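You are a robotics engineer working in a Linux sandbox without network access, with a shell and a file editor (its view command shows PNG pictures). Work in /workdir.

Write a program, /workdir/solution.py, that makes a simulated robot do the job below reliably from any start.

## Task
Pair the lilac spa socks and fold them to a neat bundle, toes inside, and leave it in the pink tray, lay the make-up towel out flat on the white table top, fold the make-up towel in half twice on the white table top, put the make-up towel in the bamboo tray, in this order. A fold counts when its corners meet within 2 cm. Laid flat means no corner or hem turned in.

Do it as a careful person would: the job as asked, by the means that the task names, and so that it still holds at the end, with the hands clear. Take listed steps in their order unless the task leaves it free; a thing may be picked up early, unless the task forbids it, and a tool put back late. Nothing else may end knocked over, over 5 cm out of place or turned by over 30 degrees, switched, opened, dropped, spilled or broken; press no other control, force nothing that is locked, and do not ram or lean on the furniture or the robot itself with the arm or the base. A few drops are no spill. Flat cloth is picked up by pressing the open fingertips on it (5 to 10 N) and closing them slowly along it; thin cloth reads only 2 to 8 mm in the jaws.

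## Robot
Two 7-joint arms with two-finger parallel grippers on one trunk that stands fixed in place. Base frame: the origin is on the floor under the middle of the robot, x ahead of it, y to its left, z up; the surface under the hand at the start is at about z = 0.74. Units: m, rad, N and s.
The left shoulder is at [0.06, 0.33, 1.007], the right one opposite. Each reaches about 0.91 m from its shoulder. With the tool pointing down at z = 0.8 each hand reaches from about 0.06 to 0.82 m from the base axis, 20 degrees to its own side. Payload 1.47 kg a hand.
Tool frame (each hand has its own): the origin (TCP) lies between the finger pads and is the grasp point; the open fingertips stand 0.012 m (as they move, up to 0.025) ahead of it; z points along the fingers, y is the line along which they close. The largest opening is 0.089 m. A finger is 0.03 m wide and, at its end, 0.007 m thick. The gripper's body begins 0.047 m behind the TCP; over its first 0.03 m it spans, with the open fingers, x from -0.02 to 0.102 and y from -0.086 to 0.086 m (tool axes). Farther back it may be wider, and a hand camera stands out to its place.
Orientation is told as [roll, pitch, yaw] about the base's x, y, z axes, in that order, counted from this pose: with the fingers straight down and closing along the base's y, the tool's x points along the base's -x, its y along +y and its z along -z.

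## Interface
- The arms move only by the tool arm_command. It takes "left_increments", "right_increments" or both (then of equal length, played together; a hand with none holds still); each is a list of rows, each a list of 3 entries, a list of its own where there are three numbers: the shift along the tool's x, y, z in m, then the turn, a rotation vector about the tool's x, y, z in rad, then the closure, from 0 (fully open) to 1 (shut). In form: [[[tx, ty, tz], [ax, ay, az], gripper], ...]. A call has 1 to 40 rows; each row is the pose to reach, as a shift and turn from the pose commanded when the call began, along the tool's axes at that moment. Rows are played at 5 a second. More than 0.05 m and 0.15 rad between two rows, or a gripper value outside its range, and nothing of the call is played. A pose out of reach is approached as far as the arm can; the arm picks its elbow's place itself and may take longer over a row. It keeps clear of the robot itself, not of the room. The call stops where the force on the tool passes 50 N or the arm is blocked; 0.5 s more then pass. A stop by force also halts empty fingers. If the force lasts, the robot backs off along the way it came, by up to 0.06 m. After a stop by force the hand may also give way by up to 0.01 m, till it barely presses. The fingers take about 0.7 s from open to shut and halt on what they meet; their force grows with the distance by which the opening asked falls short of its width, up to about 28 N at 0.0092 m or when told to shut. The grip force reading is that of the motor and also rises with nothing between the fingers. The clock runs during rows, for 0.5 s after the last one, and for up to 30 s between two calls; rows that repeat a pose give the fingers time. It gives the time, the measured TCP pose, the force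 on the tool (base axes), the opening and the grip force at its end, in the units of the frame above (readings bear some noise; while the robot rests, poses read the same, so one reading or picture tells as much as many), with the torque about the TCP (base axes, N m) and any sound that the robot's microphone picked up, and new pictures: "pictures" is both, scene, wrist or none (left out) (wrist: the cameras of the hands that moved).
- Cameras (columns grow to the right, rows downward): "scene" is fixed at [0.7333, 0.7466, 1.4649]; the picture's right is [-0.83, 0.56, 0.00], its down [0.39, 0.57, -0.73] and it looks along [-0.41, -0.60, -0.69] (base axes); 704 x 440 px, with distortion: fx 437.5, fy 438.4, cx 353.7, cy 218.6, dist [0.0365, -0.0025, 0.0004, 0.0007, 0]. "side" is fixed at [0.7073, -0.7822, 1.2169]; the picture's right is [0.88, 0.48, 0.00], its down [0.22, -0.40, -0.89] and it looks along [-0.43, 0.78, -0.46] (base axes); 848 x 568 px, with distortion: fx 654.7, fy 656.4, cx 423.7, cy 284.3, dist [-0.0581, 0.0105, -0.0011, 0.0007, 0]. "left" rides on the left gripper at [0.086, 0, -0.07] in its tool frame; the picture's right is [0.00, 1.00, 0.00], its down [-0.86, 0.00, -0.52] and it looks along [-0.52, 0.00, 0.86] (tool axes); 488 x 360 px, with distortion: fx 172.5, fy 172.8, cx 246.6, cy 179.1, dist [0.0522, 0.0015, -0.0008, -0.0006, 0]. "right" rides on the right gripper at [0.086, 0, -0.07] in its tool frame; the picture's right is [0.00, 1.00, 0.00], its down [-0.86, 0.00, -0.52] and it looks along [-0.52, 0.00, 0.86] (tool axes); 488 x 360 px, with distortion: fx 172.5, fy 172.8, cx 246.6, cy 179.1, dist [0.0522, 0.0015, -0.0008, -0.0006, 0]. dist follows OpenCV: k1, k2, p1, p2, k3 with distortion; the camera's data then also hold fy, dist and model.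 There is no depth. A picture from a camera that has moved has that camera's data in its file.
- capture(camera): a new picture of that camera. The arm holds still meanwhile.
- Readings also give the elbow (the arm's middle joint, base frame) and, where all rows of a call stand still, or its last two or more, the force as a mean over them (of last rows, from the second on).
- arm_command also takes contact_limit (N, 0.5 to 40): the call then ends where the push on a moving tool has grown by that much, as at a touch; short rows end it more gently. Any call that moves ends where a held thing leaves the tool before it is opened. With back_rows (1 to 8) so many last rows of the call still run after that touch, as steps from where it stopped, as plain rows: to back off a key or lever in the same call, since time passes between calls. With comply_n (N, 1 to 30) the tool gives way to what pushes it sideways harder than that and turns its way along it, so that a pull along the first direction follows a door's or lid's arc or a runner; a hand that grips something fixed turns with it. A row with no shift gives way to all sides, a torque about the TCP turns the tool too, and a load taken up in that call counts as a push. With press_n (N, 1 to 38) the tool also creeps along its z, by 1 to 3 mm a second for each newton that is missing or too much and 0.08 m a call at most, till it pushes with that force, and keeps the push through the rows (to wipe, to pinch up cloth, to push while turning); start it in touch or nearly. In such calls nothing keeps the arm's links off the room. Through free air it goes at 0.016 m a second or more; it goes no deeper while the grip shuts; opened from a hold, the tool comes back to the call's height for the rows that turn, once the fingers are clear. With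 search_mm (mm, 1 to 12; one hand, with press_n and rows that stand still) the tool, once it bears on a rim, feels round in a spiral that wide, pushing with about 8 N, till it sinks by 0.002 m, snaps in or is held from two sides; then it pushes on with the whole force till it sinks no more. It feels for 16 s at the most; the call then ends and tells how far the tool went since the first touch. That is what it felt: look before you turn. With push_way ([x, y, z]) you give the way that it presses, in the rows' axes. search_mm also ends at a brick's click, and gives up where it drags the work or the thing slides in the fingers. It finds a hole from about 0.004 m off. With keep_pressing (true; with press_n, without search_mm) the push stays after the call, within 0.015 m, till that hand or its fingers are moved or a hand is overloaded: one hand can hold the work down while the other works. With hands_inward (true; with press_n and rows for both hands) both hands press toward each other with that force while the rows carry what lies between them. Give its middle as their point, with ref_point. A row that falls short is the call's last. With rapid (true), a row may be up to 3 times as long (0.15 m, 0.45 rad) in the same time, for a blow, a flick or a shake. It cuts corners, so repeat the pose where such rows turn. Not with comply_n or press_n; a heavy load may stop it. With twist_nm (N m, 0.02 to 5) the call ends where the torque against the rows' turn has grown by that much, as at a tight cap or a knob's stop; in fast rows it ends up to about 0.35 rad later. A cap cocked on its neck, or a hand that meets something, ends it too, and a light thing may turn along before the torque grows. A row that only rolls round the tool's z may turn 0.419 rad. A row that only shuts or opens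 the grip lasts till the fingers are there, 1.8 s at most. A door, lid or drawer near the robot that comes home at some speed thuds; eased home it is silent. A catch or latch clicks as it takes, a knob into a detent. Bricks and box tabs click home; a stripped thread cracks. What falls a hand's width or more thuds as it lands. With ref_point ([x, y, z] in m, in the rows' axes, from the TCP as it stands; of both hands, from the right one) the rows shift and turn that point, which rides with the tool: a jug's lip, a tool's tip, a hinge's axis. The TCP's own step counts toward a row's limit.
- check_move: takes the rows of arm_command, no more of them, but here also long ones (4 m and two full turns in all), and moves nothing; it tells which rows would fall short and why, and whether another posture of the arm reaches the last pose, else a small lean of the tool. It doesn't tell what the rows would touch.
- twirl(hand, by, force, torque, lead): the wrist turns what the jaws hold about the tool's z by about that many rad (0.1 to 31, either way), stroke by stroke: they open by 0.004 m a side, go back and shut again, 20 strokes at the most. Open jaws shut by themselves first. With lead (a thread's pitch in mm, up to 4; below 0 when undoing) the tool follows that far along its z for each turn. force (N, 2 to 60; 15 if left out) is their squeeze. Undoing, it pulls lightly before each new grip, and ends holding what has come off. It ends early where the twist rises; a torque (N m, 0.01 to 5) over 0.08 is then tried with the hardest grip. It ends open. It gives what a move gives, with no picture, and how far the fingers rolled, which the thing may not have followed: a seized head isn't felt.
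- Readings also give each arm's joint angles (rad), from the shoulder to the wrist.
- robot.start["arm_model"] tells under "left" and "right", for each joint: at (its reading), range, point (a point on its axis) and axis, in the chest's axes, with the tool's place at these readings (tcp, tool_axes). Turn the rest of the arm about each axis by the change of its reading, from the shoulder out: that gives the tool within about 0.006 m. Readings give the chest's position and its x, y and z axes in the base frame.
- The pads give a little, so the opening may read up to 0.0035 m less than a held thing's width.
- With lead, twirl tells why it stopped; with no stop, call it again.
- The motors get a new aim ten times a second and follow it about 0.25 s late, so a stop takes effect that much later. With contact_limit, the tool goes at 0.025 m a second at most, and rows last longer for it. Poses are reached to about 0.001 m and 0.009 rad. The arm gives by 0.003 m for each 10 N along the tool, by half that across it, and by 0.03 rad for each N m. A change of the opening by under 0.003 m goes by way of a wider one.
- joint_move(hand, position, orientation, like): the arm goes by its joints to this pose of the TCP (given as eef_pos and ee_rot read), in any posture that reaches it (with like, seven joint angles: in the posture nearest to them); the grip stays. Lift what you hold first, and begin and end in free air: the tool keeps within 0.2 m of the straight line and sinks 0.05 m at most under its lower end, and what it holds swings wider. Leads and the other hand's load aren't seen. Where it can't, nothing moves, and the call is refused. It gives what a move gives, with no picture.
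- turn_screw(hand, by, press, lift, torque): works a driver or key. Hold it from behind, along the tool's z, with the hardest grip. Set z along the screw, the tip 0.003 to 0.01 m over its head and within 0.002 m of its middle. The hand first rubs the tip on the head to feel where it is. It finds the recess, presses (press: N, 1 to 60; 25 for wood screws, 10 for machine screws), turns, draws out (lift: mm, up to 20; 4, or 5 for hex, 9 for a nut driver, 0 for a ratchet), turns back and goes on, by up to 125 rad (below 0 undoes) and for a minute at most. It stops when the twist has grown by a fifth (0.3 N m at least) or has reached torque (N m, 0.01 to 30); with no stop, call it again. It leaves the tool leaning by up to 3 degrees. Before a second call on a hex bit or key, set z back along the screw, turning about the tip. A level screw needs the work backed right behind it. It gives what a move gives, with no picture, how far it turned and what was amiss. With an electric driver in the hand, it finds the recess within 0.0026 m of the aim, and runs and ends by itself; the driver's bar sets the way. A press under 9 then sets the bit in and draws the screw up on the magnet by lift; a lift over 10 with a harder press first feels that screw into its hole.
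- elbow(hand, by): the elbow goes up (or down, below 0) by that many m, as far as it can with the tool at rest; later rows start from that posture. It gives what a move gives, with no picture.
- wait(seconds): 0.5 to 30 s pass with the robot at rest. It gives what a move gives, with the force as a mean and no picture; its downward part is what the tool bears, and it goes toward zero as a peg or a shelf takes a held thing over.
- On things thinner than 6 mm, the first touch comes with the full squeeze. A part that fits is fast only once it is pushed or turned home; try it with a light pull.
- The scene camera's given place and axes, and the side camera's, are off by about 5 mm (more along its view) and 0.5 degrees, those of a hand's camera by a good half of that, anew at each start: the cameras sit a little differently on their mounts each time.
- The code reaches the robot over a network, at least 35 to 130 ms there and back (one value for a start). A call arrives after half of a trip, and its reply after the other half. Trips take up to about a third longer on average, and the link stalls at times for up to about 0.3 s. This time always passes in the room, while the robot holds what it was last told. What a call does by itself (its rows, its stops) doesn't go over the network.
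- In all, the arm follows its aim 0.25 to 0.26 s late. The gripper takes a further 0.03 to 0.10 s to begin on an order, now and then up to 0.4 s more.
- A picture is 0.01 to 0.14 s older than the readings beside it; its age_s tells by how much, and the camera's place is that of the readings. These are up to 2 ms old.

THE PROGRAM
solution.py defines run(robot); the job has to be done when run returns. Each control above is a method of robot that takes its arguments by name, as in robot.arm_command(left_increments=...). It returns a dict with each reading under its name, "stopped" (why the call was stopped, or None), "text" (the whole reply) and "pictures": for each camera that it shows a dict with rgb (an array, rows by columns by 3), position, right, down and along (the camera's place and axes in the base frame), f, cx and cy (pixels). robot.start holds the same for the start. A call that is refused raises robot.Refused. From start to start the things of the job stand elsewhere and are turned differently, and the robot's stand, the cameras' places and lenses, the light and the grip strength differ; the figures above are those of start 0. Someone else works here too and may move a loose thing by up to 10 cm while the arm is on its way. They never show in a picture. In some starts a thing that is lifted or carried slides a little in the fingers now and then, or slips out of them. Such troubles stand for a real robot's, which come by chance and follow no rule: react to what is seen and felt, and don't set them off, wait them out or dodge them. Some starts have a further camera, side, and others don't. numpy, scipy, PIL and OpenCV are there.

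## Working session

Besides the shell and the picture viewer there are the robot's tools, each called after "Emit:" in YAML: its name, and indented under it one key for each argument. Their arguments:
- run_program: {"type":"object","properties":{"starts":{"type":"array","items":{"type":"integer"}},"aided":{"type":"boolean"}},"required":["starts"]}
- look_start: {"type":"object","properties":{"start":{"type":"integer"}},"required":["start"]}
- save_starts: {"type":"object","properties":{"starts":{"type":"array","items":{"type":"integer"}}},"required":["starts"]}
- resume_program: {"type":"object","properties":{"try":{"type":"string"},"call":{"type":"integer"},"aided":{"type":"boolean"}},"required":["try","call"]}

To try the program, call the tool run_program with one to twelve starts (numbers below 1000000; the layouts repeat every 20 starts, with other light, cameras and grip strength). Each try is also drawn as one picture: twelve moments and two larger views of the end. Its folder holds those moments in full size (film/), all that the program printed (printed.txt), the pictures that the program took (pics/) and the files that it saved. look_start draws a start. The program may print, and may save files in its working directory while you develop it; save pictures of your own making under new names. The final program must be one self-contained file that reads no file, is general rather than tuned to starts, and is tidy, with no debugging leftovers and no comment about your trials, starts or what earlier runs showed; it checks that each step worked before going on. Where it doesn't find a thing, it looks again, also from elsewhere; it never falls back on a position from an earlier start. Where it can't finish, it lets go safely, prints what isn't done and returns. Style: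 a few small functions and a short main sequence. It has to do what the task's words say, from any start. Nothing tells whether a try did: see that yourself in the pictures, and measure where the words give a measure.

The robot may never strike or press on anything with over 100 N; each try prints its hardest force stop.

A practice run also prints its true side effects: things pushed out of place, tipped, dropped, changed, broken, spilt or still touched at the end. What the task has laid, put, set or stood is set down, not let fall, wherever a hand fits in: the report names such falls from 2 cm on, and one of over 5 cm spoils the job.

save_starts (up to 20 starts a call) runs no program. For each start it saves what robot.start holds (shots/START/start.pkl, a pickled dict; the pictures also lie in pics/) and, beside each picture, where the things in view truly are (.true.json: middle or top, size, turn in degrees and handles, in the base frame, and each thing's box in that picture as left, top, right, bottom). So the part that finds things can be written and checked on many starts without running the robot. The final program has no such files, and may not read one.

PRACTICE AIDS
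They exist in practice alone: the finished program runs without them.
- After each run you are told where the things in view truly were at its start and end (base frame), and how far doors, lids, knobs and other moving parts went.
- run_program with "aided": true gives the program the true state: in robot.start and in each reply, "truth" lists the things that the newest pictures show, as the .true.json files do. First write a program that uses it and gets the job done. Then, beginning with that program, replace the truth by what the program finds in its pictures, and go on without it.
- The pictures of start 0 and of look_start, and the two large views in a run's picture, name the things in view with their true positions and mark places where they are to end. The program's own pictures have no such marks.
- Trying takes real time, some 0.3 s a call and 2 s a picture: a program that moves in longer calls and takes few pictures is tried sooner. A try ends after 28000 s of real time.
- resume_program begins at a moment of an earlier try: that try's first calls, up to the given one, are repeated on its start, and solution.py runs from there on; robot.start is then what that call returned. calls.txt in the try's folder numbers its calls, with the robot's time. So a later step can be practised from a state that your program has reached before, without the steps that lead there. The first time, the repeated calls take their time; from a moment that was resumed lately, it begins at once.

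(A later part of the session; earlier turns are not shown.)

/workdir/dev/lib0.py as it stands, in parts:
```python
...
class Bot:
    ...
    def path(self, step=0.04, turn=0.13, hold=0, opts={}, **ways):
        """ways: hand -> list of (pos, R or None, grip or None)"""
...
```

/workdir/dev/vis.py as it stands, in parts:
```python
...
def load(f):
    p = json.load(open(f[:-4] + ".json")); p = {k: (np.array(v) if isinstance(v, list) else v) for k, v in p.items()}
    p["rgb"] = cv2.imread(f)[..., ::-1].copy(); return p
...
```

View /workdir/dev/a.png

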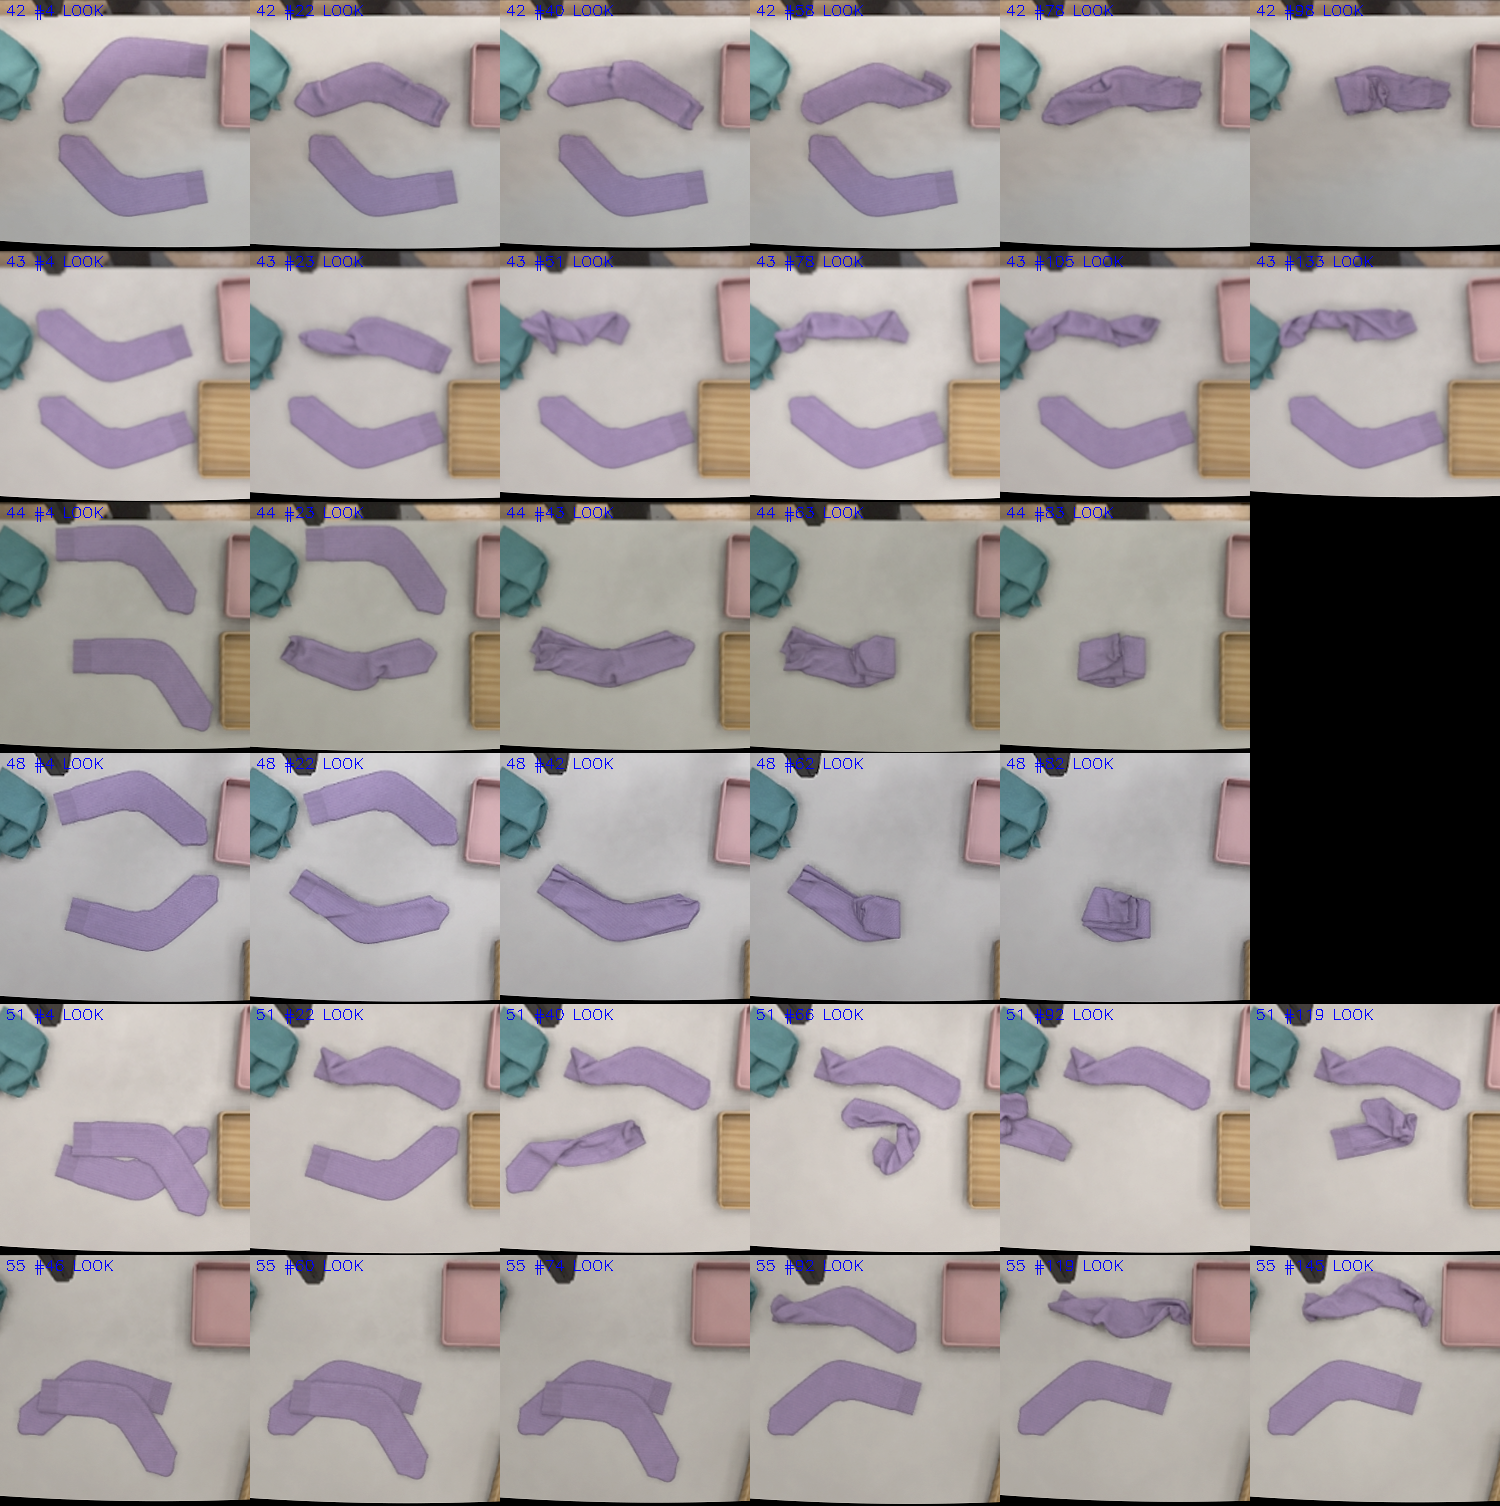

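```bash
cd /workdir; python - <<'E'
import re,glob,numpy as np,pickle
M=pickle.load(open('/workdir/shots/0/start.pkl','rb'))['arm_model']
for h in M:
    print(h,np.round(M[h]['range'],2).tolist()); print(np.round(M[h]['axis'],2).tolist()); print(np.round(M[h]['point'],3).tolist(),M[h]['at'])
for f in sorted(glob.glob('runs/010_*/log.txt')):
    o=f[9:16]
    for h in 'LR':
        q=np.array([eval(m) for m in re.findall(h+r' p=\[[^\]]*\] r=\[[^\]]*\] q=(\[[^\]]*\])',open(f).read())])
        o+=f' {h} '+' '.join(f'{a:.1f}/{b:.1f}' for a,b in zip(q.min(0),q.max(0)))
    print(o)
E
grep -o '#[0-9]* \[[^]]*\]\| L p=\[[^]]*\] r=\[[^]]*\] q=\[[^]]*\]' runs/010_start59/log.txt | tr -d '\n' | sed 's/#/\n#/g' | grep L | sed -n '14,32p'
```

```text
left [[-3.05, 3.05], [-2.02, 2.06], [-3.05, 3.05], [-0.05, 3.16], [-3.05, 3.05], [-1.66, 3.11], [-3.05, 3.05]]
[[0.0, 0.0, -1.0], [0.48, 0.88, 0.0], [0.05, -0.03, -1.0], [0.52, 0.86, 0.0], [-0.82, 0.5, 0.28], [0.52, 0.86, 0.0], [0.0, -0.0, 1.0]]
[[0.06, 0.33, 0.0], [0.06, 0.33, 0.0], [0.044, 0.338, 0.292], [0.089, 0.311, 0.296], [0.389, 0.13, 0.274], [0.389, 0.13, 0.274], [0.454, 0.09, 0.177]] [0.50143, -0.06074, 0.04398, 1.91655, 0.00262, 1.28578, -2.5967]
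right [[-3.05, 3.05], [-2.02, 2.06], [-3.05, 3.05], [-0.05, 3.16], [-3.05, 3.05], [-1.66, 3.11], [-3.05, 3.05]]
[[0.0, 0.0, 1.0], [-0.98, 0.18, 0.0], [-0.09, -0.52, 0.85], [-0.54, 0.74, 0.4], [0.73, 0.65, -0.22], [-0.66, 0.75, -0.0], [0.0, 0.0, -1.0]]
[[0.06, -0.33, 0.0], [0.06, -0.33, 0.0], [0.033, -0.483, 0.249], [0.077, -0.461, 0.267], [0.359, -0.252, 0.26], [0.359, -0.252, 0.26], [0.416, -0.202, 0.163]] [1.39365, -0.55781, -0.84928, 2.20522, -0.41993, 1.34739, -2.41711]
start40 L 0.3/1.3 -1.3/0.9 -1.2/0.2 0.8/3.1 -1.3/0.8 0.0/1.6 -1.8/0.7 R 0.7/1.2 -0.9/1.1 -0.8/-0.2 0.8/2.4 -0.6/0.7 0.3/1.7 -1.5/1.1
start41 L 0.2/1.0 -0.7/0.9 -1.1/0.3 0.9/2.8 -0.6/0.7 0.2/1.7 -2.0/1.1 R 0.6/1.6 -1.2/1.0 -0.8/-0.2 0.8/2.8 -0.8/0.6 0.3/2.0 -1.7/0.9
start42 L -0.1/0.7 -0.7/0.7 -0.5/0.5 1.3/2.9 -0.3/0.6 0.4/1.7 -1.7/1.5 R 0.5/1.1 -0.9/0.7 -0.8/-0.0 0.8/2.5 -0.6/0.6 0.5/1.8 -1.4/1.0
start43 L 0.1/1.1 -0.9/0.3 -0.7/0.4 1.4/2.7 -0.3/0.6 0.4/1.7 -2.9/1.5 R -2.6/0.8 -0.8/1.0 -0.8/2.8 0.7/2.6 -0.7/1.3 0.4/1.9 -0.3/1.9
start44 L 0.3/1.5 -1.0/0.9 -1.3/0.1 1.2/2.9 -1.2/0.7 0.0/1.7 -1.7/0.7 R -0.2/0.9 -0.6/0.9 -0.4/0.6 0.8/2.6 -0.6/0.4 0.4/1.6 -2.5/0.8
start45 L 0.0/1.0 -0.9/1.1 -0.5/0.5 0.8/3.1 -0.6/0.1 0.2/1.5 -1.5/1.2 R -0.4/0.6 -0.6/0.8 -0.5/0.5 1.1/2.8 -0.6/0.2 0.2/1.5 -1.5/0.7
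start48 L 0.1/1.1 -0.9/0.8 -0.9/0.3 0.9/3.0 -0.8/0.4 0.0/1.6 -1.6/0.6 R -0.5/0.6 -0.6/1.1 -0.2/0.8 0.8/2.5 -0.7/0.3 0.2/1.7 -1.0/1.3
start50 L -0.0/1.1 -1.0/1.2 -1.0/0.4 0.8/3.0 -0.9/0.5 0.2/1.7 -1.8/1.1 R -0.0/0.8 -0.6/1.1 -0.5/0.4 0.8/2.4 -0.5/0.2 0.5/1.5 -1.4/0.5
start51 L -1.9/0.5 -1.3/0.9 -0.2/2.1 0.8/2.6 -0.8/1.6 0.5/2.2 -1.2/1.6 R -2.4/0.9 -1.0/1.2 -0.8/2.8 0.8/2.5 -0.7/1.3 0.4/2.0 -1.5/1.8
start55 L -2.4/0.8 -0.7/1.2 -0.4/2.8 0.8/2.8 -0.8/1.5 0.3/1.9 -0.8/2.1 R -0.9/0.7 -0.9/1.3 -0.5/1.8 0.7/2.8 -0.8/1.1 0.4/1.5 -1.7/1.9
start57 L 0.2/1.7 -0.6/1.0 -1.9/0.3 0.8/2.8 -0.6/0.7 0.5/1.8 -1.3/1.1 R 0.6/1.4 -1.1/0.9 -0.8/-0.1 1.1/2.2 -0.7/0.6 0.6/1.9 -1.6/0.8
start59 L 0.3/3.1 -1.3/1.1 -1.7/0.2 0.8/2.6 -1.2/0.4 0.3/2.2 -1.3/1.1 R 0.4/1.5 -1.2/1.0 -0.8/-0.1 0.8/2.8 -0.8/0.6 0.3/2.2 -1.7/0.9
#26 [42.2|5] L p=[0.3586, 0.4595, 1.0858] r=[0.004, 0.004, -3.14] q=[0.4, -0.7, -0.6, 2.2, -0.3, 1.6, -0.0]
#42 [62.4|4] L p=[0.4238, 0.1422, 1.1814] r=[-0.004, 0.298, -3.142] q=[0.6, -0.4, -0.0, 1.9, -0.2, 1.4, 0.6]
#46 [67.0|5] L p=[0.5969, 0.1508, 0.8736] r=[0.134, 0.002, 2.873] q=[0.4, 0.4, -0.2, 1.8, 0.3, 1.0, -0.1]
#48 [69.8|3] L p=[0.5977, 0.1527, 0.7773] r=[0.134, -0.003, 2.88] q=[0.4, 0.6, -0.2, 1.8, 0.3, 0.8, -0.2]
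#49 [71.3|8] L p=[0.5976, 0.1515, 0.7666] r=[0.134, -0.003, 2.88] q=[0.4, 0.6, -0.1, 1.8, 0.3, 0.7, -0.2]
#50 [72.7|15] L p=[0.5979, 0.1514, 0.7661] r=[0.127, -0.002, 2.881] q=[0.4, 0.6, -0.1, 1.8, 0.3, 0.7, -0.2]
#51 [75.1|42] L p=[0.591, 0.1288, 0.7674] r=[0.283, -0.005, 2.867] q=[0.3, 0.6, -0.0, 1.8, 0.4, 0.8, -0.3]
#52 [76.7|28] L p=[0.5905, 0.1288, 0.7778] r=[0.281, -0.007, 2.867] q=[0.3, 0.6, -0.1, 1.8, 0.4, 0.8, -0.3]
#55 [80.0|58] L p=[0.5813, -0.0047, 0.8456] r=[-0.299, 0.004, -2.847] q=[0.8, 0.9, -0.3, 1.1, 0.0, 1.4, 0.9]
#58 [81.7|21] L p=[0.5906, -0.0427, 0.7997] r=[-0.356, 0.073, -2.861] q=[0.8, 1.1, -0.3, 0.8, -0.0, 1.5, 1.0]
#61 [84.3|26] L p=[0.5948, -0.068, 0.9185] r=[-0.23, 0.166, -2.863] q=[0.9, 0.9, -0.3, 0.8, -0.0, 1.5, 1.0]
#62 [86.7|4] L p=[0.4227, 0.1402, 1.1802] r=[0.002, 0.307, 3.138] q=[1.0, -0.4, -0.3, 1.9, -0.3, 1.4, 0.7]
#66 [91.2|4] L p=[0.4756, 0.3602, 1.1637] r=[-0.152, -0.002, 1.569] q=[1.3, -0.6, -0.9, 1.8, -0.5, 1.6, -1.2]
#68 [96.1|6] L p=[0.6083, 0.0017, 0.8929] r=[0.238, 0.044, 1.779] q=[3.1, -1.3, -1.6, 1.0, -1.1, 1.7, -0.4]
#69 [98.3|4] L p=[0.6087, 0.0241, 0.979] r=[0.222, 0.061, 1.78] q=[3.1, -1.2, -1.6, 0.9, -1.0, 1.9, -0.5]
#72 [106.9|7] L p=[0.4211, 0.1389, 1.1772] r=[0.0, 0.305, 3.137] q=[2.0, -0.8, -0.8, 1.9, -0.8, 1.7, 1.1]
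#76 [111.3|5] L p=[0.4752, 0.3599, 1.1657] r=[-0.152, 0.001, 1.571] q=[2.0, -1.2, -0.7, 1.7, -1.1, 2.2, -0.8]
#78 [116.8|7] L p=[0.6079, 0.0024, 0.8925] r=[0.231, 0.04, 1.763] q=[3.1, -1.3, -1.6, 1.0, -1.1, 1.8, -0.4]
#79 [119.1|3] L p=[0.6091, 0.0237, 0.9723] r=[0.216, 0.054, 1.765] q=[3.1, -1.2, -1.6, 0.9, -1.1, 1.9, -0.5]
```

```bash
cd /workdir; python - <<'E'
import re,glob,numpy as np,os,time
for f in sorted(glob.glob('runs/010_*/log.txt'))+sorted(glob.glob('runs/009_*/log.txt'))[:4]:
    t=open(f).read(); m=np.array(re.findall(r'\[([\d.]+)\|(\d+)\]',t),float)
    print(f[5:16],m[-1,0],m[:,1].sum(),t.count('capture'),time.strftime('%H:%M',time.gmtime(os.path.getmtime(f))), time.strftime('%H:%M',time.gmtime(os.path.getmtime(os.path.dirname(f)+'/pics/000_left.png'))))
E
grep -o '#[0-9]* \[[^]]*\]\| R p=\[[^]]*\] r=\[[^]]*\] q=\[[^]]*\]' runs/010_start43/log.txt | tr -d '\n' | sed 's/#/\n#/g' | grep R | sed -n '10,42p'
```

```text
010_start40 115.3 1201.0 42 18:59 00:00
010_start41 114.5 1047.0 42 18:58 00:00
010_start42 213.0 1412.0 63 19:07 00:00
010_start43 687.4 4257.0 84 19:52 00:00
010_start44 157.2 1100.0 49 19:01 00:00
010_start45 114.6 1034.0 42 18:59 00:00
010_start48 148.3 1237.0 49 19:00 00:00
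010_start50 155.6 1156.0 49 19:02 00:00
010_start51 644.6 4095.0 84 19:48 00:00
010_start55 532.6 2559.0 69 19:24 00:00
010_start57 118.1 1108.0 42 18:58 00:00
010_start59 258.6 953.0 65 18:58 00:00
009_start0/ 356.6 1378.0 49 17:51 00:00
009_start12 532.3 2318.0 61 18:08 00:00
009_start17 321.8 1194.0 46 17:48 00:00
009_start2/ 372.6 1372.0 48 17:52 00:00
#35 [71.6|19] R p=[0.3301, -0.2519, 1.2018] r=[-0.008, -1.101, 1.578] q=[0.3, -0.7, -0.5, 2.2, 0.8, 1.7, 1.5]
#37 [73.8|21] R p=[0.5494, -0.2537, 1.1998] r=[0.009, -1.105, 1.567] q=[0.4, 0.2, -0.8, 1.5, 1.2, 1.9, 1.3]
#39 [76.0|17] R p=[0.463, -0.1451, 1.156] r=[-0.005, -1.242, 1.571] q=[0.6, -0.3, -0.6, 2.2, 1.1, 1.4, 1.3]
#40 [83.0|75] R p=[0.4658, -0.0467, 1.159] r=[-0.016, -1.248, 1.585] q=[0.7, -0.2, -0.5, 2.1, 1.2, 1.2, 1.3]
#41 [87.2|55] R p=[0.4463, -0.1587, 1.1652] r=[-0.74, 0.545, 2.789] q=[0.5, -0.8, -0.1, 2.5, 0.3, 0.6, 0.3]
#42 [87.9|12] R p=[0.4437, -0.1657, 1.1667] r=[-0.691, 0.644, 2.841] q=[0.5, -0.8, -0.1, 2.5, 0.3, 0.5, 0.2]
#44 [92.4|29] R p=[0.412, 0.0388, 1.2028] r=[0.003, -0.002, 3.14] q=[0.5, 0.3, 0.4, 1.0, -0.1, 1.9, 0.9]
#45 [94.7|21] R p=[0.4112, 0.2529, 1.127] r=[-0.32, 0.012, -3.142] q=[0.8, 0.6, 0.4, 0.8, -0.1, 1.4, 1.1]
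#46 [99.5|50] R p=[0.4107, -0.1261, 0.7742] r=[-0.199, 0.002, -3.14] q=[0.2, 0.1, 0.3, 2.6, 0.4, 0.4, 0.1]
#48 [102.2|19] R p=[0.4112, -0.1446, 0.8951] r=[-0.197, 0.002, -3.142] q=[0.1, -0.2, 0.3, 2.5, 0.3, 0.8, 0.2]
#49 [104.5|10] R p=[0.4237, -0.2027, 1.175] r=[-0.005, 0.293, 3.138] q=[0.0, -0.5, 0.2, 2.0, 0.0, 1.4, 0.3]
#53 [110.0|6] R p=[0.362, -0.46, 1.0874] r=[0.002, 0.002, -3.134] q=[-0.1, -0.5, -0.2, 2.2, -0.1, 1.5, -0.3]
#58 [128.0|52] R p=[0.451, -0.2747, 1.155] r=[-0.239, -0.971, 1.855] q=[-0.1, -0.2, -0.2, 2.0, 0.9, 1.7, 1.0]
#59 [129.0|8] R p=[0.459, -0.2515, 1.1615] r=[-0.002, -1.098, 1.574] q=[-0.1, -0.2, -0.2, 2.0, 1.0, 1.7, 1.2]
#60 [129.8|5] R p=[0.4601, -0.2526, 1.1613] r=[0.0, -1.1, 1.567] q=[-0.1, -0.2, -0.2, 2.0, 1.0, 1.7, 1.2]
#62 [131.7|13] R p=[0.33, -0.2518, 1.2083] r=[-0.002, -1.099, 1.569] q=[-0.2, -0.6, -0.3, 2.2, 0.9, 1.9, 1.3]
#64 [133.9|17] R p=[0.5507, -0.2514, 1.2097] r=[0.002, -1.098, 1.569] q=[-0.1, 0.1, -0.2, 1.5, 1.1, 1.8, 1.3]
#66 [136.3|14] R p=[0.468, -0.1608, 1.1601] r=[0.016, -1.25, 1.562] q=[-0.0, -0.2, -0.1, 2.1, 1.2, 1.6, 1.2]
#67 [139.7|31] R p=[0.4701, -0.0586, 1.1615] r=[0.005, -1.255, 1.567] q=[0.1, -0.2, 0.0, 2.1, 1.3, 1.4, 1.3]
#68 [143.9|58] R p=[0.4472, -0.16, 1.1673] r=[-0.744, 0.552, 2.785] q=[0.1, -0.8, 0.2, 2.5, 0.8, 0.7, -0.0]
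#69 [144.6|9] R p=[0.4443, -0.1638, 1.1646] r=[-0.686, 0.634, 2.85] q=[0.1, -0.8, 0.2, 2.5, 0.7, 0.7, -0.1]
#71 [149.6|29] R p=[0.4122, 0.0402, 1.2051] r=[0.0, 0.005, 3.14] q=[0.2, 0.4, 1.0, 1.0, -0.3, 1.9, 1.0]
#72 [151.9|18] R p=[0.4108, 0.2511, 1.1224] r=[-0.313, 0.005, -3.14] q=[0.6, 0.7, 0.9, 0.8, -0.4, 1.5, 1.2]
#73 [156.7|43] R p=[0.4112, -0.1236, 0.7754] r=[-0.202, 0.0, 3.14] q=[-0.7, 0.3, 1.1, 2.6, -0.3, 0.4, 0.6]
#75 [159.2|17] R p=[0.4112, -0.143, 0.8933] r=[-0.202, 0.002, 3.14] q=[-1.6, 0.4, 2.1, 2.5, -0.2, 0.8, 0.6]
#76 [162.3|5] R p=[0.4236, -0.2, 1.1802] r=[-0.002, 0.3, -3.14] q=[-1.9, 0.6, 2.6, 2.0, -0.5, 1.5, 0.8]
#80 [168.7|8] R p=[0.3593, -0.4595, 1.0866] r=[0.003, 0.0, -3.138] q=[-2.1, 1.0, 2.4, 2.1, -0.7, 1.8, 0.3]
#86 [188.1|31] R p=[0.4612, -0.2533, 1.1602] r=[0.003, -1.098, 1.566] q=[-2.0, 0.7, 2.0, 2.0, 0.5, 1.3, 1.6]
#87 [188.9|3] R p=[0.4595, -0.2517, 1.1615] r=[0.0, -1.098, 1.569] q=[-2.0, 0.7, 2.0, 2.1, 0.5, 1.3, 1.6]
#89 [190.8|8] R p=[0.3289, -0.2536, 1.2451] r=[-0.002, -1.098, 1.569] q=[-2.3, 1.0, 2.4, 2.2, 0.5, 1.5, 1.9]
#91 [193.1|9] R p=[0.5501, -0.2484, 1.2454] r=[-0.01, -1.101, 1.58] q=[-1.4, 0.6, 1.6, 1.5, 0.5, 1.5, 1.7]
#93 [195.2|8] R p=[0.4649, -0.1699, 1.195] r=[-0.002, -1.257, 1.575] q=[-1.9, 0.7, 2.1, 2.1, 0.7, 1.2, 1.6]
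#94 [198.0|10] R p=[0.4622, -0.0677, 1.1912] r=[0.003, -1.255, 1.573] q=[-1.7, 0.6, 2.2, 2.1, 0.8, 0.9, 1.6]
```

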